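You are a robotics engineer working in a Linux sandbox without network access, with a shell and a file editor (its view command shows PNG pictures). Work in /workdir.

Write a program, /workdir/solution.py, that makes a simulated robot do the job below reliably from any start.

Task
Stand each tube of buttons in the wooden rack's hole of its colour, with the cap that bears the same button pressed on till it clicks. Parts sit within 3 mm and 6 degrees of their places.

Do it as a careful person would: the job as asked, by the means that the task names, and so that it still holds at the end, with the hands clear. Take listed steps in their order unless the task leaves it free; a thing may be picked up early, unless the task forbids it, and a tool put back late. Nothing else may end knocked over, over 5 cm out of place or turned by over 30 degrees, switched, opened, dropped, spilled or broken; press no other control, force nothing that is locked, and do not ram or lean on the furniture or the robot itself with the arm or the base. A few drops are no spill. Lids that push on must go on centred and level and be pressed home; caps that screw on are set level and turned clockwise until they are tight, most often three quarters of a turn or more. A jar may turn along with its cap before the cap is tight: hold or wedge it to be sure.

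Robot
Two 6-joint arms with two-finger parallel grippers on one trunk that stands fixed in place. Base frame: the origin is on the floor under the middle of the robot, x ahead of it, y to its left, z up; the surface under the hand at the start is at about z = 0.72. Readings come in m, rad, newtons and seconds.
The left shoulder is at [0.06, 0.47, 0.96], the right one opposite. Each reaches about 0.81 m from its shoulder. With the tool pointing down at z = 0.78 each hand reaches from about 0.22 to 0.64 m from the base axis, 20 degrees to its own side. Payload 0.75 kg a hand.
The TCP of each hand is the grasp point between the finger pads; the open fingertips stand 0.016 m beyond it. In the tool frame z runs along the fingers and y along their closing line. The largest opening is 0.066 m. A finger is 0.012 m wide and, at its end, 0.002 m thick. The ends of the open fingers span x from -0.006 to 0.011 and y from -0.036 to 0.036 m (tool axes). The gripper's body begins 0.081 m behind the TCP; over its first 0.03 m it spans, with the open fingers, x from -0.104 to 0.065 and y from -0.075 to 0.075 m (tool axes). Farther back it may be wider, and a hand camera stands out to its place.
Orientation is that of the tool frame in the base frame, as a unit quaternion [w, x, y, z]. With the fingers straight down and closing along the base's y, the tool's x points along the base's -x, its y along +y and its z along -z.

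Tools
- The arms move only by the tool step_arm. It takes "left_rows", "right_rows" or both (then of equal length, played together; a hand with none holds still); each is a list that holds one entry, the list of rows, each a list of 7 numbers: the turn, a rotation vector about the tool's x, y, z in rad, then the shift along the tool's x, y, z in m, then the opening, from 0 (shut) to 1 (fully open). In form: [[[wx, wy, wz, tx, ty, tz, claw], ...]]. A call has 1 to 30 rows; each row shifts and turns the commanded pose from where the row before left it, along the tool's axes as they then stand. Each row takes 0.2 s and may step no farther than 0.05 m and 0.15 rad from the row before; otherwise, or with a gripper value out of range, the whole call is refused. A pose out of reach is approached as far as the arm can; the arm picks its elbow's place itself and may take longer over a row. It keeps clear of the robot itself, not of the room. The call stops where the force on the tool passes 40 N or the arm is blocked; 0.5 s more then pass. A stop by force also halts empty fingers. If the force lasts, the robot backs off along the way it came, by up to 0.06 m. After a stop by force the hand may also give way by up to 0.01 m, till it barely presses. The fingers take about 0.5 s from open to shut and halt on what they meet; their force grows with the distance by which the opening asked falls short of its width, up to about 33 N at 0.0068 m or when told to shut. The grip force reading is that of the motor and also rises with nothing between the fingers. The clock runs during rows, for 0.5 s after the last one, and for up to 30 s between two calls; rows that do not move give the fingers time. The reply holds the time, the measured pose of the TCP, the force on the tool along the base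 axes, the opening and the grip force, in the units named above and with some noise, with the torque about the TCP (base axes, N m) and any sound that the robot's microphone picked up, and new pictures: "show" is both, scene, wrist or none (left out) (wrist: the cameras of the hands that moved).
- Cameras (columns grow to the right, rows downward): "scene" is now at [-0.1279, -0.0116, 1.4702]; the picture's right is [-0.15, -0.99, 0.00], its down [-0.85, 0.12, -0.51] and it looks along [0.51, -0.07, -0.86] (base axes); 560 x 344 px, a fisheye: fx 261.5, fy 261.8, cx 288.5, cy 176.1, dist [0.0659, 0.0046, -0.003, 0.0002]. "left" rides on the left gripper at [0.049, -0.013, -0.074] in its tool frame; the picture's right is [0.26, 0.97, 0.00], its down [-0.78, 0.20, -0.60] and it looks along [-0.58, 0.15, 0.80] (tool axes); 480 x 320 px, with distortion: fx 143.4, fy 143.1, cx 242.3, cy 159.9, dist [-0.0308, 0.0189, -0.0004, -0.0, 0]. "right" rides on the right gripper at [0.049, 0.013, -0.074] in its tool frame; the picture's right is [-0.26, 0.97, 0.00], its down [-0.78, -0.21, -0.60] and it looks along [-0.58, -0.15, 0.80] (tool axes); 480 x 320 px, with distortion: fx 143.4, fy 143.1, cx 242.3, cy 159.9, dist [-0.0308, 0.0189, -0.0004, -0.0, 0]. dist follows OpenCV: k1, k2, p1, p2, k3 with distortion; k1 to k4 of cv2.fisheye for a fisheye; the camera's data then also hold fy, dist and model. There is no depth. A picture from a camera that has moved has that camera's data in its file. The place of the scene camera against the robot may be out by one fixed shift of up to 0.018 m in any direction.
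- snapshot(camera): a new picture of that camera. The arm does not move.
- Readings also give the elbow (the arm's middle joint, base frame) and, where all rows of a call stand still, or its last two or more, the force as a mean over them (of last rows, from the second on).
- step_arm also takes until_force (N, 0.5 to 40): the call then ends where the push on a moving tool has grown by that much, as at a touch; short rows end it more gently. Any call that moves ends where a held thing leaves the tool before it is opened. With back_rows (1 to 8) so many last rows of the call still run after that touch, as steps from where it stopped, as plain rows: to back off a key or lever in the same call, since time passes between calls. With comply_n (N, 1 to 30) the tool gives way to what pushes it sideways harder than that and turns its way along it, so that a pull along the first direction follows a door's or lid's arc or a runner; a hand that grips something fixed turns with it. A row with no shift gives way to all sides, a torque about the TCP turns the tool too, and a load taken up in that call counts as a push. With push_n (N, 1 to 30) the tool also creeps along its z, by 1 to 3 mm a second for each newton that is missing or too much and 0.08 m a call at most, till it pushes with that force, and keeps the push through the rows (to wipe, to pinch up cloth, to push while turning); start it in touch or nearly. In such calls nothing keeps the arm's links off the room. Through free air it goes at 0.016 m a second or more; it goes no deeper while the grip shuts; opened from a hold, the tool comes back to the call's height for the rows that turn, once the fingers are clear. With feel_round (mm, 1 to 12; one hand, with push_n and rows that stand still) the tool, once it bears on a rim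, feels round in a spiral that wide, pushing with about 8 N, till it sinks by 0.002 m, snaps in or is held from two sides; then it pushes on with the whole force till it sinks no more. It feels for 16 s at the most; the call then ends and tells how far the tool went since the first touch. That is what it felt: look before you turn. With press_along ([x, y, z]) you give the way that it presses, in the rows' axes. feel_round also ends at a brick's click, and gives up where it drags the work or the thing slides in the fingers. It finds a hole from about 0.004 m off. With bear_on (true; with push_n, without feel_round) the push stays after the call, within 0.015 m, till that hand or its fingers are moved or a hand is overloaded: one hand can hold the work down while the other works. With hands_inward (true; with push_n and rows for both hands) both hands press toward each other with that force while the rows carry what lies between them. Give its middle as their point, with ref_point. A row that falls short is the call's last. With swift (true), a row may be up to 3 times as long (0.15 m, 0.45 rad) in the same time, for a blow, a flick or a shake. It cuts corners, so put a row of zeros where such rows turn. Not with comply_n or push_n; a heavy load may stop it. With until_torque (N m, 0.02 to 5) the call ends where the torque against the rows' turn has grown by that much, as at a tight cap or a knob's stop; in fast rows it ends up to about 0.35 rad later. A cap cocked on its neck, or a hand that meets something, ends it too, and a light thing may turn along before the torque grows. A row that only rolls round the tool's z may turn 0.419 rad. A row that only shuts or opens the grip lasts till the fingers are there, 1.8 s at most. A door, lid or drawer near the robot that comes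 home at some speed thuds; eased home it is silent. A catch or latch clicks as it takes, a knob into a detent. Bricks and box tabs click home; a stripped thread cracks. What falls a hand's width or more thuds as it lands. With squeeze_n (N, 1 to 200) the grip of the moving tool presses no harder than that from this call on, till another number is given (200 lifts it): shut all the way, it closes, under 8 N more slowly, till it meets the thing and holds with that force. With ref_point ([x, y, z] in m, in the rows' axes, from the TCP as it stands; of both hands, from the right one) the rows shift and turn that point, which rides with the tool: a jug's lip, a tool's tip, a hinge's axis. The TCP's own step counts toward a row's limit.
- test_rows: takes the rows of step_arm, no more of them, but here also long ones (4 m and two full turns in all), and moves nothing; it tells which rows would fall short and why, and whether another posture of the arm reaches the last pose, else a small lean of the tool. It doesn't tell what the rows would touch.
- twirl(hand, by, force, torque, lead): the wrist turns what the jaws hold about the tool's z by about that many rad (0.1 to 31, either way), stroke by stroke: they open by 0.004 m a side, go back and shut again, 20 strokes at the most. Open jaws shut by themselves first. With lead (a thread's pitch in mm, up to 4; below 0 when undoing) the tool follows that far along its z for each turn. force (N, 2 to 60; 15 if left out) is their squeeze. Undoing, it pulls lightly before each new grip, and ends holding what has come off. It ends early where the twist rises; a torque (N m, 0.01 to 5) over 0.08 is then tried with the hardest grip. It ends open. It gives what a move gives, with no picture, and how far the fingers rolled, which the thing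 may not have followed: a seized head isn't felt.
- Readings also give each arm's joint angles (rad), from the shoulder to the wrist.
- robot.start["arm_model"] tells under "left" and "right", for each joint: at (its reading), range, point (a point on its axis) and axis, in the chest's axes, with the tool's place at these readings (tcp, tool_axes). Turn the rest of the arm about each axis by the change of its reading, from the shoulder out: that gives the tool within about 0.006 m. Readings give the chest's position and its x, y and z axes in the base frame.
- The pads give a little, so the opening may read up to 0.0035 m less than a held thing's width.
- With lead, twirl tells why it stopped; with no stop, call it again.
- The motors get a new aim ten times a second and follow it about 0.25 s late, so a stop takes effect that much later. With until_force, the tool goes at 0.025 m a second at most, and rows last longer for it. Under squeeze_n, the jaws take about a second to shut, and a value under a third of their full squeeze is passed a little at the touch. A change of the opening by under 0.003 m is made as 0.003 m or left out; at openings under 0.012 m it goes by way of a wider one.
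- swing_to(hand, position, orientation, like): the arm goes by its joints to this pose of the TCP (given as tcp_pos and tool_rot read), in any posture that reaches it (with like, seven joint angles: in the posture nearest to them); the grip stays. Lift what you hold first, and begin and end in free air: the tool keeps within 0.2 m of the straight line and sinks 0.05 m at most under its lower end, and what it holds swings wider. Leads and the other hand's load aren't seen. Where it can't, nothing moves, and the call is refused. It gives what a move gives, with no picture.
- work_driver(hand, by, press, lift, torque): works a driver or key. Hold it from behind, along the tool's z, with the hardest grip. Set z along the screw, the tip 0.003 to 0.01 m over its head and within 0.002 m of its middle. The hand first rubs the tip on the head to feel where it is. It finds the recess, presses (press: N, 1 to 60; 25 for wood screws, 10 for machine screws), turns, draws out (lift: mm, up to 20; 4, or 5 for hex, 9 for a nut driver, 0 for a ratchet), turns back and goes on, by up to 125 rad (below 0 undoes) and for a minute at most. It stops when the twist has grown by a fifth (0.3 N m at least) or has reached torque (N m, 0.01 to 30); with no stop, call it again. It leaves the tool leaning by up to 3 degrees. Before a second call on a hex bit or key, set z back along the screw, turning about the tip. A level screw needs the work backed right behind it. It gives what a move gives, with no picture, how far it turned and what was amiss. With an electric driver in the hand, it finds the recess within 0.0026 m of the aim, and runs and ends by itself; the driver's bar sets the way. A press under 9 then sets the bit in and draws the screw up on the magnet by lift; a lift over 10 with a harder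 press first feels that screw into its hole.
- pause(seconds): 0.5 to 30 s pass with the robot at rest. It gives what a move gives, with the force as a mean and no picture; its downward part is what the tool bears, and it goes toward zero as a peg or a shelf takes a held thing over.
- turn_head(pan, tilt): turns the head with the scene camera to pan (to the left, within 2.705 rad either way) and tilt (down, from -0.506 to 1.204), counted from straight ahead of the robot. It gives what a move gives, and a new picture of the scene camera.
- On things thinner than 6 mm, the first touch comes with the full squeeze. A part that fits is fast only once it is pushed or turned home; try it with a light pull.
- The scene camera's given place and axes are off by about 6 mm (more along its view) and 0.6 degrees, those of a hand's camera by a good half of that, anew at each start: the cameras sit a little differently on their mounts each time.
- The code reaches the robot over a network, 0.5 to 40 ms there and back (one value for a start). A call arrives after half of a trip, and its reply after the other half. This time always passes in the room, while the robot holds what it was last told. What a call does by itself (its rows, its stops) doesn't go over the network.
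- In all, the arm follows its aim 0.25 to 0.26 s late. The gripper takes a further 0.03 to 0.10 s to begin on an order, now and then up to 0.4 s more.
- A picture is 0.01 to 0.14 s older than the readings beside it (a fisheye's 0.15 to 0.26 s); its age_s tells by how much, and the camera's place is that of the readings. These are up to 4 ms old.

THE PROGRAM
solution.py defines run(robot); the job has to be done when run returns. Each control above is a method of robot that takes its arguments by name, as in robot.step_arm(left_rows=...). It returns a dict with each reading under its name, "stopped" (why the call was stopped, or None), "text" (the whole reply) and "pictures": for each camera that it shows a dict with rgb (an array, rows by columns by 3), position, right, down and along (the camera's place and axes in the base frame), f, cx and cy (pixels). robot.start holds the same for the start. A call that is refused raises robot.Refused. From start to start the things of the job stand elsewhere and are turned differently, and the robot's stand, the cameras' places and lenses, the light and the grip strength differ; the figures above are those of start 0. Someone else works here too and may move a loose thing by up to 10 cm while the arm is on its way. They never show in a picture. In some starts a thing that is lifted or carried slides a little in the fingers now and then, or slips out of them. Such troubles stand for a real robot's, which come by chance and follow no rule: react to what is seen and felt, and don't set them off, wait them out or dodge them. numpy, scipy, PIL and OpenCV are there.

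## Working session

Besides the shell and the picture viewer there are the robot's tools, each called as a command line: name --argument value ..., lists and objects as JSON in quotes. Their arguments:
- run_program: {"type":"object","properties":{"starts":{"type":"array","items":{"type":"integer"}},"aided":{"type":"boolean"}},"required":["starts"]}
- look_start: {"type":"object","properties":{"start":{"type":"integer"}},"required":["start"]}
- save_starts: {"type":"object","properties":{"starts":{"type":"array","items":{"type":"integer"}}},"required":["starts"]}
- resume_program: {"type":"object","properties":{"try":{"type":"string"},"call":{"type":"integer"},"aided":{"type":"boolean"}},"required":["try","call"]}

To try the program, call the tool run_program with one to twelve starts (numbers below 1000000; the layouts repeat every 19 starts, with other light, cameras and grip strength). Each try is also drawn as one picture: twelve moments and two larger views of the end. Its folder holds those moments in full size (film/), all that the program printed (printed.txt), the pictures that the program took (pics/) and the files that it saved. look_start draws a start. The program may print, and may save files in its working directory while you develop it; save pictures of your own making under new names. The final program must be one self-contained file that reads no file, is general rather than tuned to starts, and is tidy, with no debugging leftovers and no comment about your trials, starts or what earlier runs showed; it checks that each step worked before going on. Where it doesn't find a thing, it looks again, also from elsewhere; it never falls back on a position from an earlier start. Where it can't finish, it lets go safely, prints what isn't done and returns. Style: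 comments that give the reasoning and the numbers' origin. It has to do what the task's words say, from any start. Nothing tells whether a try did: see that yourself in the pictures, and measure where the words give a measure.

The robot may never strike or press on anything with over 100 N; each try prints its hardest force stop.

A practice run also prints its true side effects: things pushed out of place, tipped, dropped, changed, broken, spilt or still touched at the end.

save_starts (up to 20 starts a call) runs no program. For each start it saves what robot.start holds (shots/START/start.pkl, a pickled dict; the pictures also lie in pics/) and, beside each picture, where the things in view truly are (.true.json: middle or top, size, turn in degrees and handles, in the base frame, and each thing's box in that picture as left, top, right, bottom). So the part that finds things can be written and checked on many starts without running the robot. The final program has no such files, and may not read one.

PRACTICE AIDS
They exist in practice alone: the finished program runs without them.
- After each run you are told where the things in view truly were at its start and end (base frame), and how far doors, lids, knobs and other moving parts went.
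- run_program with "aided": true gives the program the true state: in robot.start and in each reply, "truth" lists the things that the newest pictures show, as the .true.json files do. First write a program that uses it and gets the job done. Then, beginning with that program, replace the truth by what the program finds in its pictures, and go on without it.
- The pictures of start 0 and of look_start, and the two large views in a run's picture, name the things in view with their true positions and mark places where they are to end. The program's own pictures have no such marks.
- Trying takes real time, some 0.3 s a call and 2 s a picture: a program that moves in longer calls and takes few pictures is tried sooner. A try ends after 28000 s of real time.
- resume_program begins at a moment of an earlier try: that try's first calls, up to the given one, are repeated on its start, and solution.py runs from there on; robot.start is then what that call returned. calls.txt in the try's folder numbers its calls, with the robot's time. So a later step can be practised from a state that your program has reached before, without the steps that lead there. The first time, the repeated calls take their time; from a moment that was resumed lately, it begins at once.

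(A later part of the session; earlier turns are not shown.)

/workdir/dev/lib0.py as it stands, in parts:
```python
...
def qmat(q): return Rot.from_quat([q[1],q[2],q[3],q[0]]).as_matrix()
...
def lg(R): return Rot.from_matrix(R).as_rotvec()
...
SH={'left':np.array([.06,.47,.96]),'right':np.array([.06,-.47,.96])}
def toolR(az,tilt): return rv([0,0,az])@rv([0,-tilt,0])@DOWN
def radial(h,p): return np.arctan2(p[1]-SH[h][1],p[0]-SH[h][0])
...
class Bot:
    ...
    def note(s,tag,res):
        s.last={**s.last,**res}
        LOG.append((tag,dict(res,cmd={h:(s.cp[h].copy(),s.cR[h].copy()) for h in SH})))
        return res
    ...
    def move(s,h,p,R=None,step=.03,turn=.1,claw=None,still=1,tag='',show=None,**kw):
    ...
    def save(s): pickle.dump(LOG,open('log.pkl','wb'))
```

```bash
cd /workdir; cat > dev/cam.py <<'EOF'
import numpy as np, cv2
from scipy.spatial.transform import Rotation as Rot
def camR(p): return Rot.from_matrix(np.array([p['right'],p['down'],p['along']]).T).as_matrix()
def proj(p,X,R=None,c=None):
    R=camR(p) if R is None else R; c=p['position'] if c is None else c
    Y=(np.asarray(X)-c)@R; z=np.maximum(Y[...,2],1e-4); x=Y[...,0]/z; y=Y[...,1]/z; r2=x*x+y*y; d=p['dist']
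    if p['model']=='fisheye':
        r=np.sqrt(r2)+1e-12; t=np.arctan(r); s=t*(1+d[0]*t**2+d[1]*t**4+d[2]*t**6+d[3]*t**8)/r; u,v=x*s,y*s
    else:
        s=1+d[0]*r2+d[1]*r2**2+d[4]*r2**3; u=x*s+2*d[2]*x*y+d[3]*(r2+2*x*x); v=y*s+d[2]*(r2+2*y*y)+2*d[3]*x*y
    return np.stack([p['f']*u+p['cx'],p['fy']*v+p['cy']],-1)
def ortho(p,o,ex,ey,nx,ny,R=None,c=None):
    gx,gy=np.meshgrid(np.arange(nx),np.arange(ny)); X=o+gx[...,None]*ex+gy[...,None]*ey
    uv=proj(p,X,R,c).astype(np.float32)
    return cv2.remap(p['rgb'],uv[...,0],uv[...,1],cv2.INTER_CUBIC)
EOF
cat > dev/a2.py <<'EOF'
import sys,pickle; sys.path.insert(0,'dev')
from lib0 import *; from cam import *
L=pickle.load(open('runs/003_start0/log.pkl','rb'))
out=[]
for t,r in L:
    if t in('v2','v3','v11'):
        p=r['pictures']['left']; a=np.radians(-92); ex=np.array([np.cos(a),np.sin(a),0]); ey=np.array([-np.sin(a),np.cos(a),0])
        s=1/3000
        im=ortho(p,np.array([.555,.03,.764])-.22*ex+.06*ey,ex*s,-ey*s,1320,360)[:,:,::-1].copy()
        cv2.rectangle(im,(90,54),(1230,306),(0,0,255),1); out.append(im)
cv2.imwrite('view/a.png',np.vstack(out))
print(L[5][1]['truth'][0])
EOF
python3 dev/a2.py
```

```text
{'name': 'tube rack', 'centre': [0.555, 0.03, 0.742], 'size': [0.38, 0.084, 0.044], 'yaw': -92.0, 'tilt': 0, 'foot_top_z': [0.72, 0.764]}
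```

View /workdir/view/a.png

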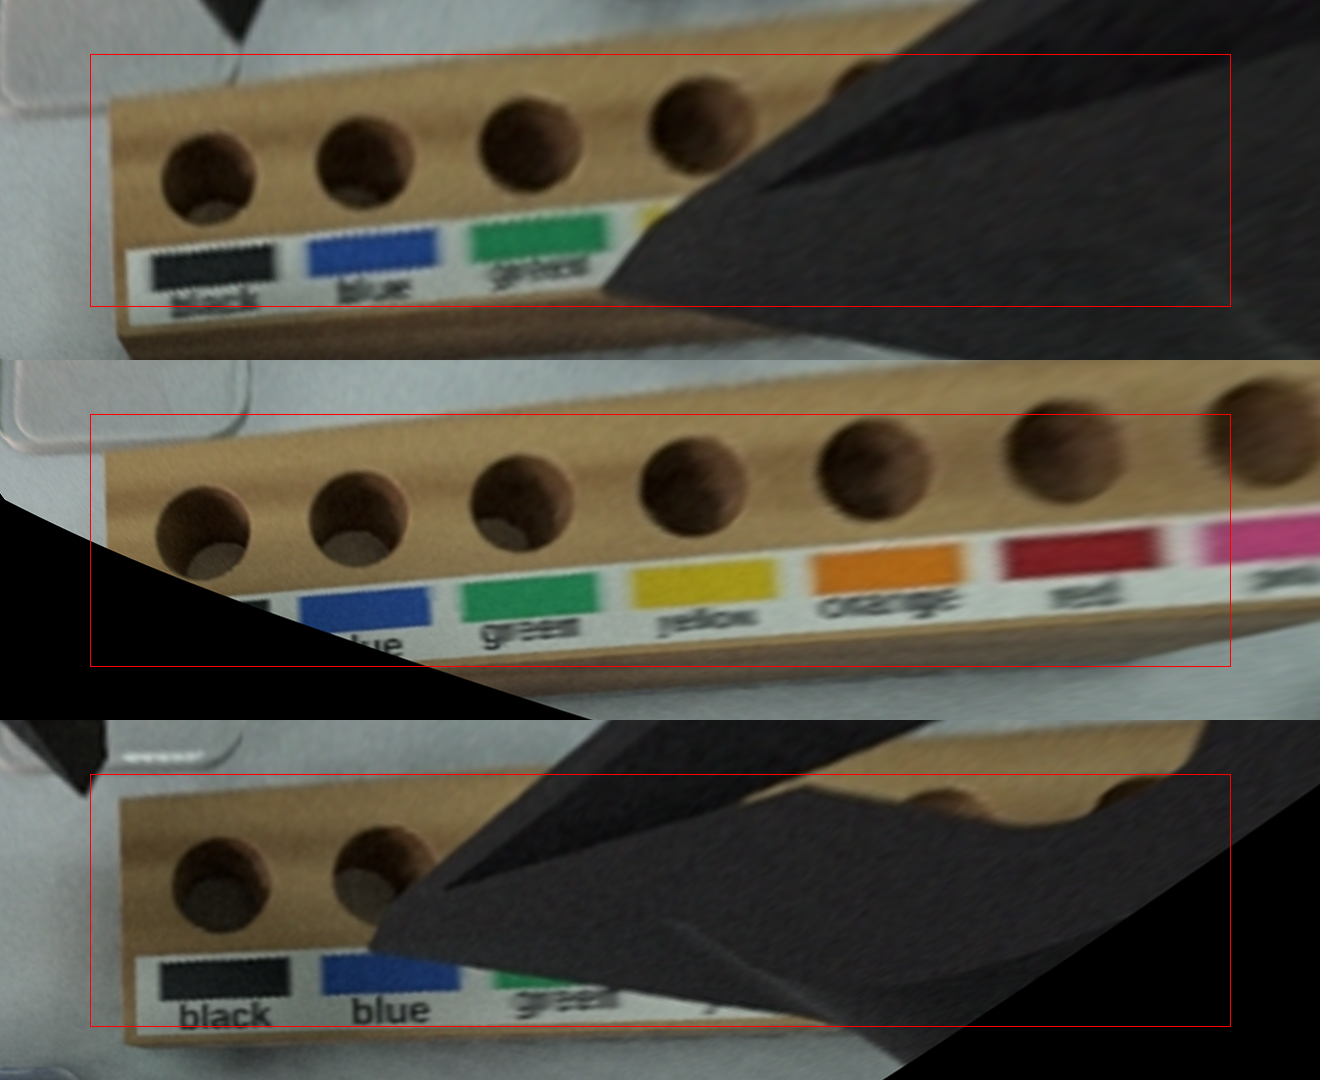

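```bash
cd /workdir; cat > dev/trk.py <<'EOF'
import numpy as np, cv2
from cam import *
from scipy.spatial.transform import Rotation as Rot
from scipy.optimize import least_squares
def rv(v): return Rot.from_rotvec(v).as_matrix()
M0=dict(pitch=.0527,vh=.014,r=.0163,lu=.186,lv0=-.039,lv1=-.010,pw=.021,pv0=-.0255,pv1=-.012,ppitch=.0527,pu=0.)
def model(m):
    P=[];N=[];K=[]   # normal points to the brighter side
    def seg(a,b,n,k,cnt):
        for t in (np.arange(cnt)+.5)/cnt: P.append(np.array(a)*(1-t)+np.array(b)*t);N.append(n);K.append(k)
    for i in range(7):
        u=(i-3)*m['pitch']
        for a in np.arange(24)*np.pi/12:
            n=np.array([np.cos(a),np.sin(a)]);P.append(np.array([u,m['vh']])+m['r']*n);N.append(n);K.append(0)
        u=(i-3)*m['ppitch']+m['pu'];w=m['pw']
        seg([u-w+.003,m['pv0']],[u+w-.003,m['pv0']],[0,-1],1,6);seg([u-w+.003,m['pv1']],[u+w-.003,m['pv1']],[0,1],4,6)
        seg([u-w,m['pv0']+.003],[u-w,m['pv1']-.003],[-1,0],1,3);seg([u+w,m['pv0']+.003],[u+w,m['pv1']-.003],[1,0],1,3)
    seg([-.18,m['lv1']],[.18,m['lv1']],[0,-1],2,40);seg([-.18,m['lv0']],[.18,m['lv0']],[0,1],2,40)
    seg([-m['lu'],-.035],[-m['lu'],-.013],[1,0],2,5);seg([m['lu'],-.035],[m['lu'],-.013],[-1,0],2,5)
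    seg([-.185,.042],[.185,.042],[0,1],3,60);seg([-.19,-.005],[-.19,.038],[-1,0],3,10);seg([.19,-.005],[.19,.038],[1,0],3,10)
    return np.c_[P,np.zeros(len(P))],np.c_[N,np.zeros(len(P))],np.array(K)
def samp(im,uv): 
    uv=uv.astype(np.float32); return cv2.remap(im,uv[...,0],uv[...,1],cv2.INTER_CUBIC,borderMode=cv2.BORDER_REPLICATE)
def measure(p,R,c,P,N,K,L):
    im=p['rgb'].astype(np.float32); H,W=im.shape[:2]
    T=np.cross([0,0,1.],N); uv=proj(p,P,R,c); t=proj(p,P+T*1e-4,R,c)-uv; t/=np.linalg.norm(t,axis=1)[:,None]+1e-12
    n=np.c_[t[:,1],-t[:,0]]; n*=np.sign(((proj(p,P+N*1e-4,R,c)-uv)*n).sum(1))[:,None]
    s=np.arange(-L-1,L+1.01,.25)
    pr=sum(samp(im,uv[:,None]+s[None,:,None]*n[:,None]+o*t[:,None]) for o in(-1,0,1))/3
    f=np.where((K==0)[:,None],pr[...,0],np.where((K==1)[:,None]|(K==4)[:,None],pr.min(2),pr[...,2]))
    g=(f[:,6:]-f[:,:-6]); sg=s[3:-3]; k=np.clip((g*np.exp(-.5*(sg/(1.5*L))**2)).argmax(1),1,len(sg)-2); i=np.arange(len(k))
    a,b,cc=g[i,k-1],g[i,k],g[i,k+1]; d=sg[k]+.25*np.clip(.5*(a-cc)/(a-2*b+cc-1e-6),-1,1)
    dark=(pr.max(2)<60).any(1)&(K!=0)&(K!=1)&(K!=4)
    ok=(b>8)&(uv[:,0]>3)&(uv[:,0]<W-4)&(uv[:,1]>3)&(uv[:,1]<H-4)&((P-c)@R[:,2]>.02)&(np.abs(d)<L)&~dark
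    ok&=~(K==0)|(pr[:,-1,0]>pr[:,-1,2]+20)
    return uv+d[:,None]*n,n,ok
def track(p,R,c,m=M0,Ls=(8,6,4,3,2,1.5,1.5)):
    P,N,K=model(m)
    for L in Ls:
        sel=(K==0)|(K==3)|((K==1)&(np.abs(N[:,0])>.5)) if L>2 else K>=0
        q,n,ok=measure(p,R,c,P,N,K,L); ok&=sel
        f=lambda x:((proj(p,P[ok],rv(x[:3])@R,c+x[3:]*.1)-q[ok])*n[ok]).sum(1)
        s=least_squares(f,np.zeros(6),loss='cauchy',f_scale=L/5); R=rv(s.x[:3])@R;c=c+s.x[3:]*.1
    return R,c,(q,n,ok),s.fun
def coarse(p,R,c,m=M0):
    im=cv2.GaussianBlur(p['rgb'].astype(np.float32),(0,0),1.2); H,W=im.shape[:2]
    wood=np.clip(np.minimum((im[...,0]-im[...,2])/(im[...,0]+10)*4,(im[...,1]-50)/30),0,1)*(im[...,0]>im[...,1])
    hole=np.clip((im[...,0]-im[...,2])/(im[...,0]+10)*4,0,1)*(im[...,1]<55)
    white=np.clip((im.min(2)-70)/30,0,1); col=np.clip((im.max(2)-im.min(2))/50-.5,0,1)
    U=(np.arange(7)-3)*m['pitch']
    A=[(u+du,m['vh']+dv) for u in U for du,dv in((0,0),(.01,0),(-.01,0),(0,.01),(0,-.01))]
    B=[(u+du,m['vh']+dv) for u in U for du,dv in((.022,0),(-.022,0),(0,.022),(.018,-.017),(-.018,-.017),(.02,.022))]
    C=[(u+du,-.019) for u in U[1:] for du in(-.015,0,.015)]
    D=[(u+du,v) for u in U for du,v in((.026,-.019),(.026,-.032),(0,.048))]
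    X=np.c_[np.array(A+B+C+D),np.zeros(len(A+B+C+D))]; kk=np.r_[[0]*len(A),[1]*len(B),[2]*len(C),[3]*len(D)]
    F=np.pad(np.stack([hole,wood,col,white]),((0,0),(1,1),(1,1)))
    rng=np.random.default_rng(0); best=(-1,np.zeros(6))
    for sc in(1,.5,.3,.15,.08):
        x=best[1]+rng.normal(size=(4000,6))*np.r_[[.05]*3,[.006]*3]*sc; x[0]=best[1]
        Rs=Rot.from_rotvec(x[:,:3]).as_matrix()@R; Y=np.einsum('nkj,nji->nki',X[None]-(c+x[:,3:])[:,None],Rs)
        uv=proj(p,Y,np.eye(3),np.zeros(3)); u=np.clip(np.round(uv[...,0]).astype(int)+1,0,W+1);v=np.clip(np.round(uv[...,1]).astype(int)+1,0,H+1)
        s=F[kk[None],v,u].sum(1); best=(s.max(),x[s.argmax()])
    return rv(best[1][:3])@R,c+best[1][3:]
EOF
cat > dev/a3.py <<'EOF'
import sys,pickle; sys.path.insert(0,'dev')
from lib0 import *; from trk import *
np.set_printoptions(precision=2,suppress=True,linewidth=200,floatmode='fixed')
L=pickle.load(open('runs/003_start0/log.pkl','rb'))
Q=rv([0,0,np.radians(-92)]);o=np.array([.555,.03,.764]); V=[]
for t,r in L[1:]:
    if 'left' not in r.get('pictures',{}): continue
    p=r['pictures']['left']; R0=Q.T@camR(p); c0=Q.T@(p['position']-o)
    R,c=coarse(p,R0,c0) if t[0]!='d' else (dR@R0,c0+dc)
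    R,c,ms,res=track(p,R,c); dR=R@R0.T; dc=c-c0
    V.append([t,r,p,R,c,ms,R0,c0])
m=dict(M0); keys=list(m)
for it in range(3):
    W=[v for v in V if v[0][0]!='d']
    def f(x):
        P,N,K=model(dict(zip(keys,x[:len(keys)]*.1))); out=[]
        for j,(t,r,p,R,c,(q,n,ok),_,_) in enumerate(W):
            y=x[len(keys)+6*j:][:6]; out.append(((proj(p,P[ok],rv(y[:3])@R,c+y[3:]*.1)-q[ok])*n[ok]).sum(1))
        return np.concatenate(out)
    s=least_squares(f,np.r_[np.array(list(m.values()))*10,np.zeros(6*len(W))],loss='cauchy',f_scale=.3,max_nfev=15)
    m=dict(zip(keys,s.x*.1)); print({k:round(v*1e3,2) for k,v in m.items()},np.median(np.abs(s.fun)))
    for v in V: v[3],v[4],v[5],res=track(v[2],v[3],v[4],m,(3,2,1.5,1.5)); v.append(res); v[8:]=[res]; v[:]=v[:8]
for t,r,p,R,c,ms,R0,c0 in V:
    res=track(p,R,c,m,(1.5,))[3]
    dR=Q@R@R0.T@Q.T; tcp=np.array(r['left_tcp_pos']); true=Q@c+o+dR@(tcp-p['position'])
    print('%-12s'%t,len(res),'%.2f'%np.median(np.abs(res)),'rot err base',np.degrees(lg(dR)),'tool',np.degrees(qmat(r['left_tool_rot']).T@lg(dR)),'tcp err',(true-tcp)*1e3)
EOF
time python3 dev/a3.py
```

```text
{'pitch': np.float64(52.4), 'vh': np.float64(10.68), 'r': np.float64(16.07), 'lu': np.float64(186.33), 'lv0': np.float64(-40.98), 'lv1': np.float64(-11.78), 'pw': np.float64(20.94), 'pv0': np.float64(-26.98), 'pv1': np.float64(-14.17), 'ppitch': np.float64(52.58), 'pu': np.float64(0.63)} 0.16859021019435907
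{'pitch': np.float64(52.25), 'vh': np.float64(9.63), 'r': np.float64(16.04), 'lu': np.float64(185.91), 'lv0': np.float64(-41.84), 'lv1': np.float64(-12.66), 'pw': np.float64(20.84), 'pv0': np.float64(-27.84), 'pv1': np.float64(-15.01), 'ppitch': np.float64(52.43), 'pu': np.float64(0.76)} 0.14267243387720288
{'pitch': np.float64(52.22), 'vh': np.float64(9.57), 'r': np.float64(16.04), 'lu': np.float64(185.86), 'lv0': np.float64(-41.88), 'lv1': np.float64(-12.72), 'pw': np.float64(20.81), 'pv0': np.float64(-27.91), 'pv1': np.float64(-15.07), 'ppitch': np.float64(52.39), 'pu': np.float64(0.73)} 0.14529124554366546
v0           397 0.18 rot err base [ 4.44 -4.08 -1.79] tool [-6.03 -0.11  1.80] tcp err [ 1.26  4.40 -3.00]
v1           325 0.17 rot err base [ 4.45 -3.62 -2.01] tool [-5.74 -0.04  1.98] tcp err [ 2.19  4.56 -2.36]
v2           232 0.13 rot err base [ 4.16 -2.60 -2.60] tool [-3.82  0.34  4.01] tcp err [ 0.81  1.37 -2.43]
v3           398 0.12 rot err base [ 3.91 -2.36 -2.76] tool [-2.08  0.42  4.89] tcp err [-1.86 -3.20 -3.71]
v4           330 0.10 rot err base [ 3.92 -2.64 -2.49] tool [-2.42  0.33  4.75] tcp err [-1.48 -3.00 -3.75]
v5           279 0.11 rot err base [ 3.87 -2.93 -2.22] tool [-2.70  0.29  4.60] tcp err [-1.07 -2.87 -4.32]
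v6           234 0.11 rot err base [ 3.81 -2.78 -2.52] tool [-2.36  0.37  4.79] tcp err [-1.40 -3.54 -4.32]
v7           184 0.18 rot err base [ 3.74 -2.36 -3.25] tool [-1.94  0.23  5.13] tcp err [-2.12 -4.43 -3.85]
v8           110 0.58 rot err base [ -1.75   0.71 -11.47] tool [ 7.84 -0.23  8.58] tcp err [-4.87  1.39  0.68]
v9           95 0.37 rot err base [ -6.12  11.33 -12.08] tool [14.46  6.80  7.51] tcp err [18.58  9.80 -1.28]
v10          118 0.21 rot err base [-0.29 -1.34 -5.21] tool [-0.41 -1.29  5.22] tcp err [2.83 8.86 1.08]
v11          131 0.24 rot err base [-1.90  0.34 -5.39] tool [ 1.64 -0.64  5.45] tcp err [ 5.57 13.26  1.87]
w            240 0.12 rot err base [ 3.91 -2.10 -3.23] tool [-2.38  0.36  4.93] tcp err [-1.04 -1.71 -3.25]
d[1, 0, 0]   233 0.12 rot err base [ 3.85 -2.14 -3.27] tool [-2.34  0.30  4.95] tcp err [-0.92 -1.64 -3.14]
d[1, 0, 0]   243 0.13 rot err base [ 3.90 -2.14 -3.17] tool [-2.41  0.32  4.89] tcp err [-1.15 -2.03 -3.00]
d[1, 0, 0]   271 0.12 rot err base [ 3.86 -2.26 -3.17] tool [-2.41  0.21  4.92] tcp err [-1.11 -1.92 -3.30]
d[-1, 0, 0]  273 0.13 rot err base [ 3.90 -2.18 -3.15] tool [-2.41  0.29  4.90] tcp err [-1.01 -1.97 -3.27]
d[-1, 0, 0]  273 0.14 rot err base [ 3.89 -2.13 -3.18] tool [-2.36  0.32  4.91] tcp err [-1.02 -1.87 -3.20]
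d[-1, 0, 0]  244 0.13 rot err base [ 3.88 -2.15 -3.21] tool [-2.38  0.31  4.93] tcp err [-0.91 -2.04 -3.28]
d[-1, 0, 0]  232 0.13 rot err base [ 3.86 -2.12 -3.20] tool [-2.36  0.32  4.90] tcp err [-1.17 -1.95 -3.07]
d[0, 1, 0]   233 0.14 rot err base [ 3.92 -2.19 -3.17] tool [-2.46  0.30  4.91] tcp err [-1.08 -1.87 -3.43]
d[0, 1, 0]   237 0.14 rot err base [ 3.92 -2.11 -3.19] tool [-2.40  0.37  4.90] tcp err [-0.95 -2.06 -2.85]
d[0, 1, 0]   229 0.14 rot err base [ 3.84 -2.07 -3.25] tool [-2.29  0.36  4.92] tcp err [-1.05 -2.06 -3.21]
d[0, -1, 0]  228 0.13 rot err base [ 3.80 -2.17 -3.30] tool [-2.29  0.26  4.97] tcp err [-1.16 -2.02 -3.29]
d[0, -1, 0]  228 0.13 rot err base [ 3.86 -2.14 -3.26] tool [-2.35  0.31  4.95] tcp err [-1.14 -2.13 -3.24]
d[0, -1, 0]  229 0.14 rot err base [ 3.91 -2.09 -3.18] tool [-2.38  0.37  4.90] tcp err [-1.09 -1.85 -3.05]
d[0, -1, 0]  237 0.13 rot err base [ 3.85 -2.18 -3.23] tool [-2.34  0.27  4.95] tcp err [-1.06 -2.01 -2.97]
d[0, 0, 1]   240 0.13 rot err base [ 3.93 -2.07 -3.18] tool [-2.38  0.40  4.90] tcp err [-0.99 -1.96 -3.17]
d[0, 0, 1]   233 0.13 rot err base [ 3.80 -2.18 -3.27] tool [-2.31  0.23  4.95] tcp err [-1.08 -1.91 -3.02]
d[0, 0, 1]   236 0.14 rot err base [ 3.92 -2.14 -3.21] tool [-2.42  0.34  4.92] tcp err [-1.01 -2.00 -3.07]
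d[0, 0, -1]  233 0.14 rot err base [ 3.83 -2.16 -3.25] tool [-2.35  0.27  4.93] tcp err [-0.99 -1.85 -3.12]
d[0, 0, -1]  245 0.13 rot err base [ 3.82 -2.21 -3.24] tool [-2.34  0.23  4.94] tcp err [-0.70 -1.65 -3.08]
d[0, 0, -1]  250 0.12 rot err base [ 3.84 -2.27 -3.22] tool [-2.39  0.18  4.96] tcp err [-1.12 -1.78 -3.05]
d[0, 0, -1]  263 0.12 rot err base [ 3.81 -2.17 -3.23] tool [-2.27  0.25  4.94] tcp err [-0.88 -1.93 -3.25]
real	0m35.197s
user	0m35.763s
sys	0m0.870s
```

```bash
cd /workdir; cat > dev/e2.py <<'EOF'
def run(robot):
    b=Bot(robot)
    T={t['name']:t for t in robot.start['truth']}
    rk=np.array(T['tube rack']['centre']); rng=np.random.default_rng(int(rk[0]*1000))
    try:
        for h,o,sg in(('left','right',1),('right','left',-1)):
            b.move(o,[.3,-.45*sg,1.05],tag='park')
            n=0
            while n<22:
                p=rk+[rng.uniform(-.1,.08),sg*rng.uniform(-.1,.28),0]; p[2]=rng.uniform(.87,.95)
                t=rng.uniform(0,.7); az=radial(h,p)+rng.uniform(-1,1)*(.9 if t<.4 else .5)
                R=toolR(az,t); w=p-.2*R[:,2]
                if np.linalg.norm(w-SH[h])>.595: continue
                c=p+R@[.049,0,-.074]; X=np.array([[rk[0],rk[1]+y,.764] for y in np.linspace(-.16,.16,7)]); Y=(X-c)@R
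                a=np.degrees(np.arctan2(-Y[:,0],Y[:,2]))
                if ((a>-10)&(a<28)&(np.abs(Y[:,1])<1.2*Y[:,2])).sum()<3: continue
                b.move(h,p,R,tag='v%d'%n,show='wrist'); n+=1
            b.move(h,[.3,.3*sg,1.0],toolR(0,0),tag='up')
        b.move('left',[.3,.45,1.05],tag='park')
        az=np.radians(58); d=np.array([np.cos(az),np.sin(az),0]); P=np.array([.38,.05,.88])
        b.move('right',P-.16*d+[0,0,.11],toolR(az,np.radians(88)),tag='r')
        b.move('left',P,toolR(az+np.pi*-.5,0),tag='l')
        for k,a in enumerate((-90,-135,-180,-225,-270)):
            b.move('left',P,toolR(az+np.radians(a),0),tag='l',claw=1)
            b.note('shape%d'%k,robot.snapshot(camera='right'))
        b.move('left',P,claw=0,still=4,tag='shut',show='wrist')
        b.note('shape5',robot.snapshot(camera='right'))
        b.move('left',P,toolR(az+np.radians(-180),0),tag='l')
        b.note('shape6',robot.snapshot(camera='right'))
        for c in (.2,.4,.5,.6,.7,.8):
            b.move('left',P,claw=c,still=3,tag='claw',show='wrist')
    finally: b.save()
EOF
cat dev/lib0.py dev/e2.py > solution.py
```

```text
(no output)
```

run_program --starts '[2]' --aided true

```text
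start 2: the program ran to its end; ended at 142 s after 71 calls; force stops 0; side effects: none; picture: runs/004_start2/film.png
truly, at the start (base frame, m): tube rack middle [0.445, 0.02, 0.742], turned -90.0 degrees; black button tube middle [0.267, 0.17, 0.76], turned 67.0 degrees; blue button tube middle [0.342, -0.046, 0.76], turned -112.0 degrees; green button tube middle [0.466, 0.446, 0.76], turned 42.0 degrees; yellow button tube middle [0.527, 0.118, 0.76], turned -109.0 degrees; orange button tube middle [0.412, 0.263, 0.76], turned 66.0 degrees; red button tube middle [0.347, 0.297, 0.76], turned 38.0 degrees; pink button tube middle [0.346, 0.229, 0.76], turned 89.0 degrees; black button cap middle [0.347, 0.026, 0.728], turned -30.0 degrees; blue button cap middle [0.243, -0.061, 0.728], turned 61.0 degrees; green button cap middle [0.431, -0.231, 0.728], turned 89.0 degrees; yellow button cap middle [0.368, -0.241, 0.728], turned 136.0 degrees; orange button cap middle [0.525, -0.332, 0.728], turned -39.0 degrees; red button cap middle [0.358, -0.325, 0.728], turned 146.0 degrees; pink button cap middle [0.311, -0.16, 0.728], turned -37.0 degrees; sorting tub middle [0.585, 0.37, 0.74], turned -6.0 degrees
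truly, at the end (base frame, m): tube rack middle [0.445, 0.02, 0.742], turned -90.0 degrees; black button tube middle [0.267, 0.17, 0.76], turned 67.0 degrees; blue button tube middle [0.342, -0.046, 0.76], turned -112.0 degrees; green button tube middle [0.466, 0.446, 0.76], turned 42.0 degrees; yellow button tube middle [0.527, 0.118, 0.76], turned -109.0 degrees; orange button tube middle [0.412, 0.263, 0.76], turned 66.0 degrees; red button tube middle [0.347, 0.297, 0.76], turned 38.0 degrees; pink button tube middle [0.346, 0.229, 0.76], turned 89.0 degrees; black button cap middle [0.347, 0.026, 0.728], turned -30.0 degrees; blue button cap middle [0.243, -0.061, 0.728], turned 61.0 degrees; yellow button cap middle [0.368, -0.241, 0.728], turned 136.0 degrees; orange button cap middle [0.525, -0.332, 0.728], turned -39.0 degrees; red button cap middle [0.358, -0.325, 0.728], turned 146.0 degrees; pink button cap middle [0.311, -0.16, 0.728], turned -37.0 degrees; shirt button tub lid middle [0.63, 0.11, 0.759], turned -82.0 degrees; 11 mm shirt button middle [0.614, 0.096, 0.724], turned -41.0 degrees
truly, parts that move: scale tare button slides from 0 (shut) to 2 (open) mm: -0 at the start, -0 to -0 on the way, -0 at the end
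1] F [-14.1, -12.9, -0.1] gap 0.0659 0.1 
v12 right t85.1 dp [ 0.6 -2.5  6. ] dR [0.2 0.  0.1] F [-9.6, -24.2, -3.6] gap 0.0659 0.0 
v13 right t87.6 dp [ -0.7  -0.1 -10.4] dR [-0.6  0.8  0.1] F [6.5, 7.9, -6.0] gap 0.0659 0.1 
v14 right t89.2 dp [-0.8 -2.2  5. ] dR [ 0.5 -0.2  0.3] F [-13.6, -14.3, -1.0] gap 0.0659 0.0 
v15 right t91.1 dp [-1.2  2.4 -7.6] dR [-0.3  0.5  0.4] F [10.9, 12.0, -3.1] gap 0.0659 0.1 
v16 right t93.9 dp [-0.4 -3.4  4.8] dR [-0.1 -0.2 -0.1] F [-10.2, -18.5, 0.1] gap 0.0659 0.0 
v17 right t96.6 dp [ 0.8  1.6 -8.7] dR [0.2 1.  0.2] F [14.2, 8.9, -5.0] gap 0.0659 0.0 
v18 right t100.0 dp [-0.5 -0.6  4. ] dR [ 0.5 -0.1 -0.3] F [-22.5, -17.0, -5.9] gap 0.0659 0.1 
v19 right t101.9 dp [  0.2  -0.2 -12.9] dR [-1.1  1.1  0.5] F [15.2, 15.5, 0.9] gap 0.0659 0.1 
v20 right t103.8 dp [-1.3  1.   5. ] dR [0.6 0.  0.7] F [-16.4, -13.3, -2.1] gap 0.0659 0.0 
v21 right t105.8 dp [ -1.2   3.4 -10. ] dR [-0.4  1.6  0.3] F [12.9, 9.8, -4.7] gap 0.0659 0.1 
up right t108.3 dp [-0.6 -2.3 -5.5] dR [-0.2  0.7  0.3] F [1.7, 2.3, -8.5] gap 0.0659 0.0 
park left t109.2 dp [-1.9 -0.7 -0.2] dR [-0.7  0.2  0.3] F [2.0, -0.6, 0.1] gap 0.0659 0.1 
r right t113.2 dp [ -0.8 -29.5  10.4] dR [-5.5 10.9 -6.6] F [1.7, -0.6, 7.4] gap 0.0659 0.1 
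l left t116.9 dp [-1.2  1.3  2.6] dR [-0.  -0.5  0.5] F [-12.0, 16.4, -2.3] gap 0.0659 0.1 
l left t117.8 dp [-1.   0.9  2.5] dR [-0.  -0.5  0.5] F [-12.7, 16.6, -1.4] gap 0.0659 0.2 
l left t120.2 dp [0.5 0.6 2.3] dR [ 0.3 -0.2  0.4] F [-1.6, 1.1, 3.2] gap 0.0659 0.0 
l left t122.6 dp [0.9 0.4 2. ] dR [ 0.2 -0.3  0.4] F [-3.9, 5.9, 1.7] gap 0.0659 0.0 
l left t124.9 dp [0.8 0.2 1.9] dR [ 0.  -0.1  0.3] F [-7.5, 8.4, -0.7] gap 0.0659 0.0 
l left t127.3 dp [ 0.9 -0.1  1.7] dR [-0.2 -0.2  0.2] F [0.6, -2.1, 3.2] gap 0.0659 0.0 
shut left t129.4 dp [0.7 0.6 1.8] dR [ 0.1 -0.   0.2] F [-7.9, 9.7, 0.4] gap 0.0 26.1 
l left t133.4 dp [1.5 0.8 1.6] dR [ 0.3 -0.2 -0.1] F [-5.7, 7.3, 0.8] gap 0.0 25.7 
claw left t135.0 dp [1.1 0.4 1.5] dR [ 0.1 -0.2  0.2] F [-6.0, 7.6, 0.5] gap 0.013 0.1 
claw left t136.5 dp [1.1 0.3 1.3] dR [ 0.3 -0.2 -0. ] F [-1.2, 1.5, 2.7] gap 0.0259 0.0 
claw left t138.1 dp [0.9 0.  1.4] dR [ 0.1 -0.2 -0. ] F [-6.3, 8.2, 0.4] gap 0.0329 0.0 
claw left t139.4 dp [ 0.5 -0.1  1.5] dR [ 0.2 -0.   0.2] F [-10.5, 12.3, -1.7] gap 0.04 0.1 
claw left t140.9 dp [1.  0.1 1.4] dR [ 0.2 -0.3 -0. ] F [-3.2, 3.7, 1.7] gap 0.0459 0.1 
claw left t142.5 dp [ 0.7 -0.1  1.4] dR [ 0.2 -0.  -0. ] F [-8.2, 10.1, -1.2] gap 0.0529 0.1
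```

```bash
cd /workdir; python3 -c "
import pickle,cv2,numpy as np
L=pickle.load(open('runs/004_start2/log.pkl','rb'))
ims=[cv2.resize((255*(r['pictures']['right']['rgb'][:,:,::-1]/255.)**.6).astype(np.uint8)[::-1,::-1][60:,100:380],None,fx=2,fy=2,interpolation=cv2.INTER_CUBIC) for t,r in L if t in('shape0','shape1','shape2','shape4','shape5','shape6')]
cv2.imwrite('view/a.png',np.vstack([np.hstack(ims[:3]),np.hstack(ims[3:])]))
"
```

```text
(no output)
```

View /workdir/view/a.png

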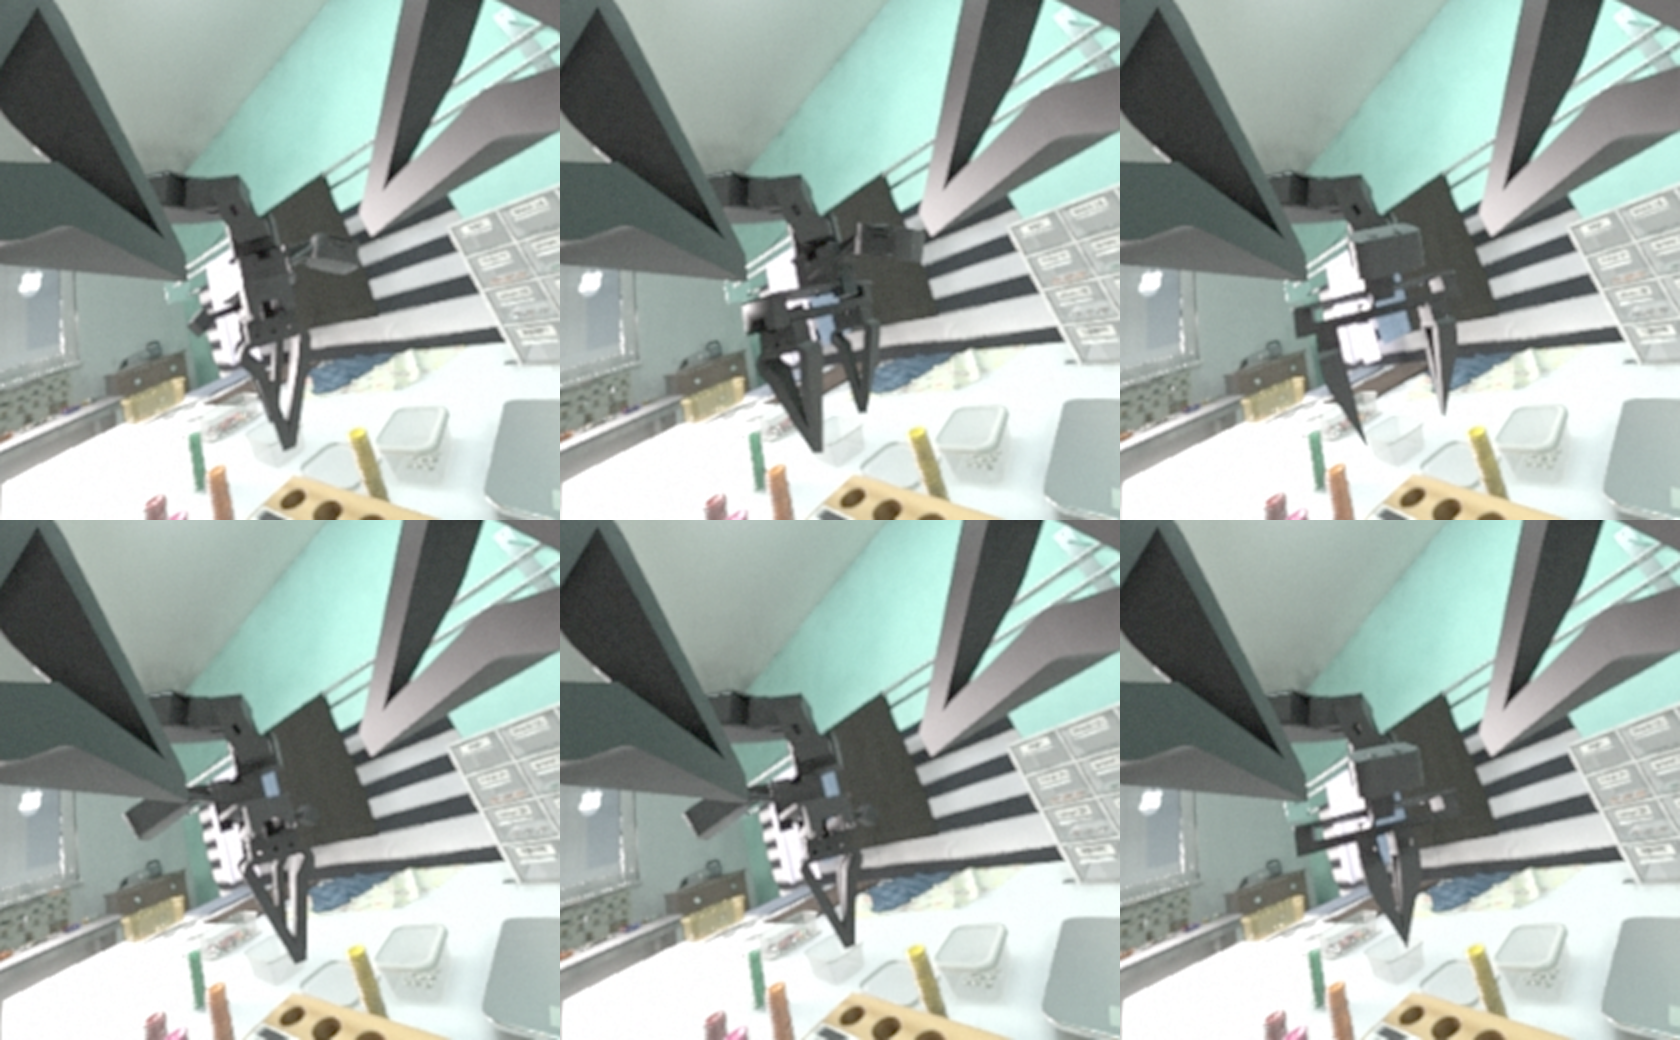

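```bash
cd /workdir; cat > dev/a4.py <<'EOF'
import sys,pickle; sys.path.insert(0,'dev')
from lib0 import *; from cam import *
L=pickle.load(open('runs/004_start2/log.pkl','rb'))
last={};out=[]
for t,r in L:
    last={**last,**r}
    if t in('shape5','shape2','shape6'):
        p=r['pictures']['right']; R=qmat(last['left_tool_rot']); o=np.array(last['left_tcp_pos']); s=1/2500
        ax=R[:,0] if t=='shape5' else R[:,1]
        im=ortho(p,o-.11*ax-.18*R[:,2],ax*s,R[:,2]*s,550,560)[:,:,::-1]; im=(255*(im/255.)**.6).astype(np.uint8).copy()
        for k in range(-10,11,2): cv2.line(im,(275+k*25,0),(275+k*25,560),(0,0,255) if k==0 else (0,200,255),1); cv2.putText(im,str(k*10),(265+k*25,555),0,.4,(255,0,0))
        for k in range(-16,5,2): cv2.line(im,(0,450+k*25),(550,450+k*25),(0,0,255) if k==0 else (0,200,255),1); cv2.putText(im,str(k*10),(0,450+k*25),0,.4,(255,0,0))
        out.append(im)
cv2.imwrite('view/a.png',np.hstack(out))
EOF
python3 dev/a4.py
```

```text
(no output)
```

View /workdir/view/a.png

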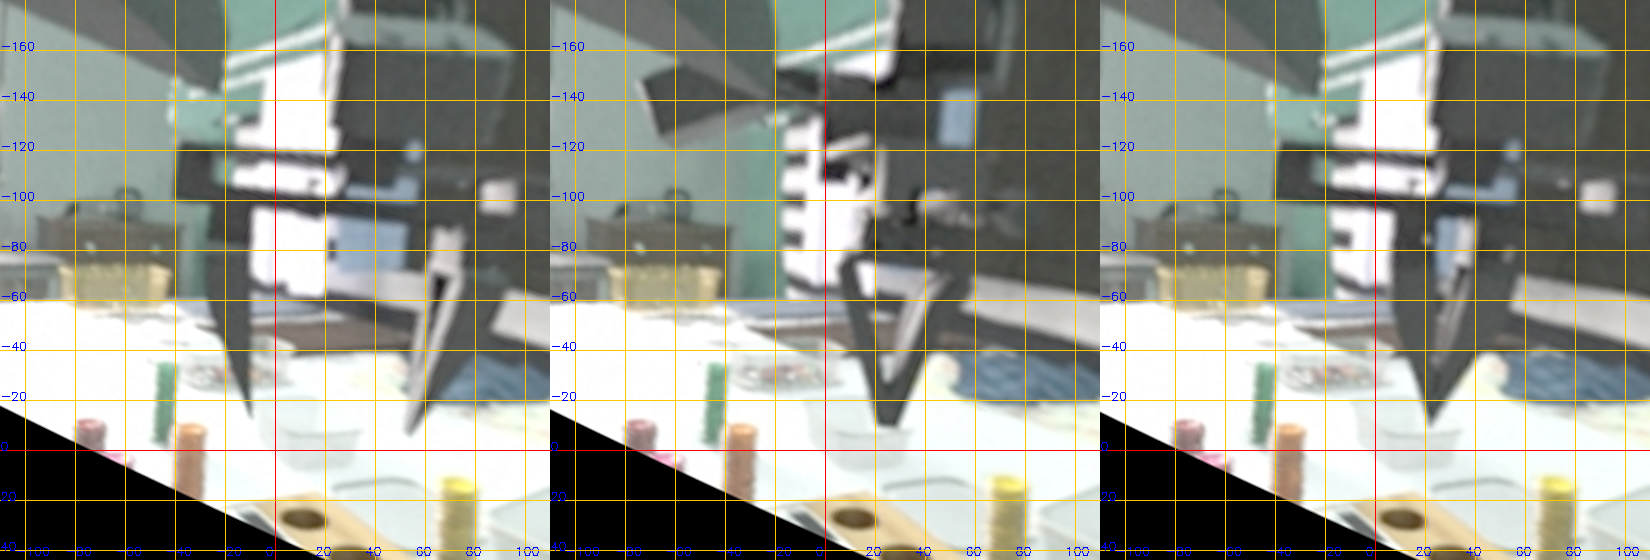

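```bash
cd /workdir; cat > dev/a5.py <<'EOF'
import sys,pickle; sys.path.insert(0,'dev')
from lib0 import *; from cam import *
np.set_printoptions(precision=4,suppress=True)
L=pickle.load(open('runs/004_start2/log.pkl','rb'))
FING=[(.016,-.004,.005,.002),(-.005,-.009,.012,.010),(-.03,-.015,.022,.018),(-.051,-.02,.034,.02)]
def draw(r,h):
    p=r['pictures'][h]; R=qmat(r[h+'_tool_rot']); o=np.array(r[h+'_tcp_pos']); g=r[h+'_finger_gap']/2
    print(h,g*2,R.T@(p['position']-o),(R.T@camR(p)).T.ravel())
    im=cv2.resize((255*(p['rgb'][:,:,::-1]/255.)**.6).astype(np.uint8),None,fx=1.6,fy=1.6,interpolation=cv2.INTER_CUBIC)
    for sg in(1,-1):
        for ix in(1,2):
            for t in(0,1):
                X=np.array([[f[ix],sg*(g+t*f[3]),f[0]] for f in FING]); uv=(proj(p,o+X@R.T)+.5)*1.6-.5
                cv2.polylines(im,[np.int32(uv*16)],False,[(0,0,255),(0,255,0),(255,0,0),(0,255,255)][(ix-1)*2+t],1,cv2.LINE_AA,4)
    return im
A=[r for t,r in L if t=='v3']; C=[r for t,r in L if t=='claw']; S=[r for t,r in L if t=='shut']
ims=[draw(A[0],'left'),draw(A[1],'right'),draw(C[2],'left'),draw(S[0],'left')]
cv2.imwrite('view/a.png',np.vstack([np.hstack(ims[:2]),np.hstack(ims[2:])]))
EOF
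python3 dev/a5.py
```

```text
left 0.0659 [ 0.0488 -0.0132 -0.0742] [ 0.2555  0.9668  0.0001 -0.7764  0.2053 -0.5958 -0.576   0.1522  0.8031]
right 0.0659 [ 0.0492  0.0134 -0.0733] [-0.2577  0.9662 -0.0017 -0.7751 -0.2078 -0.5967 -0.5769 -0.1524  0.8025]
left 0.0329 [ 0.0484 -0.013  -0.0743] [ 0.2568  0.9665  0.0019 -0.7768  0.2076 -0.5945 -0.5749  0.1512  0.8041]
left 0.0 [ 0.0484 -0.0125 -0.0744] [ 0.2557  0.9668  0.0023 -0.7745  0.2063 -0.598  -0.5786  0.1511  0.8015]
```

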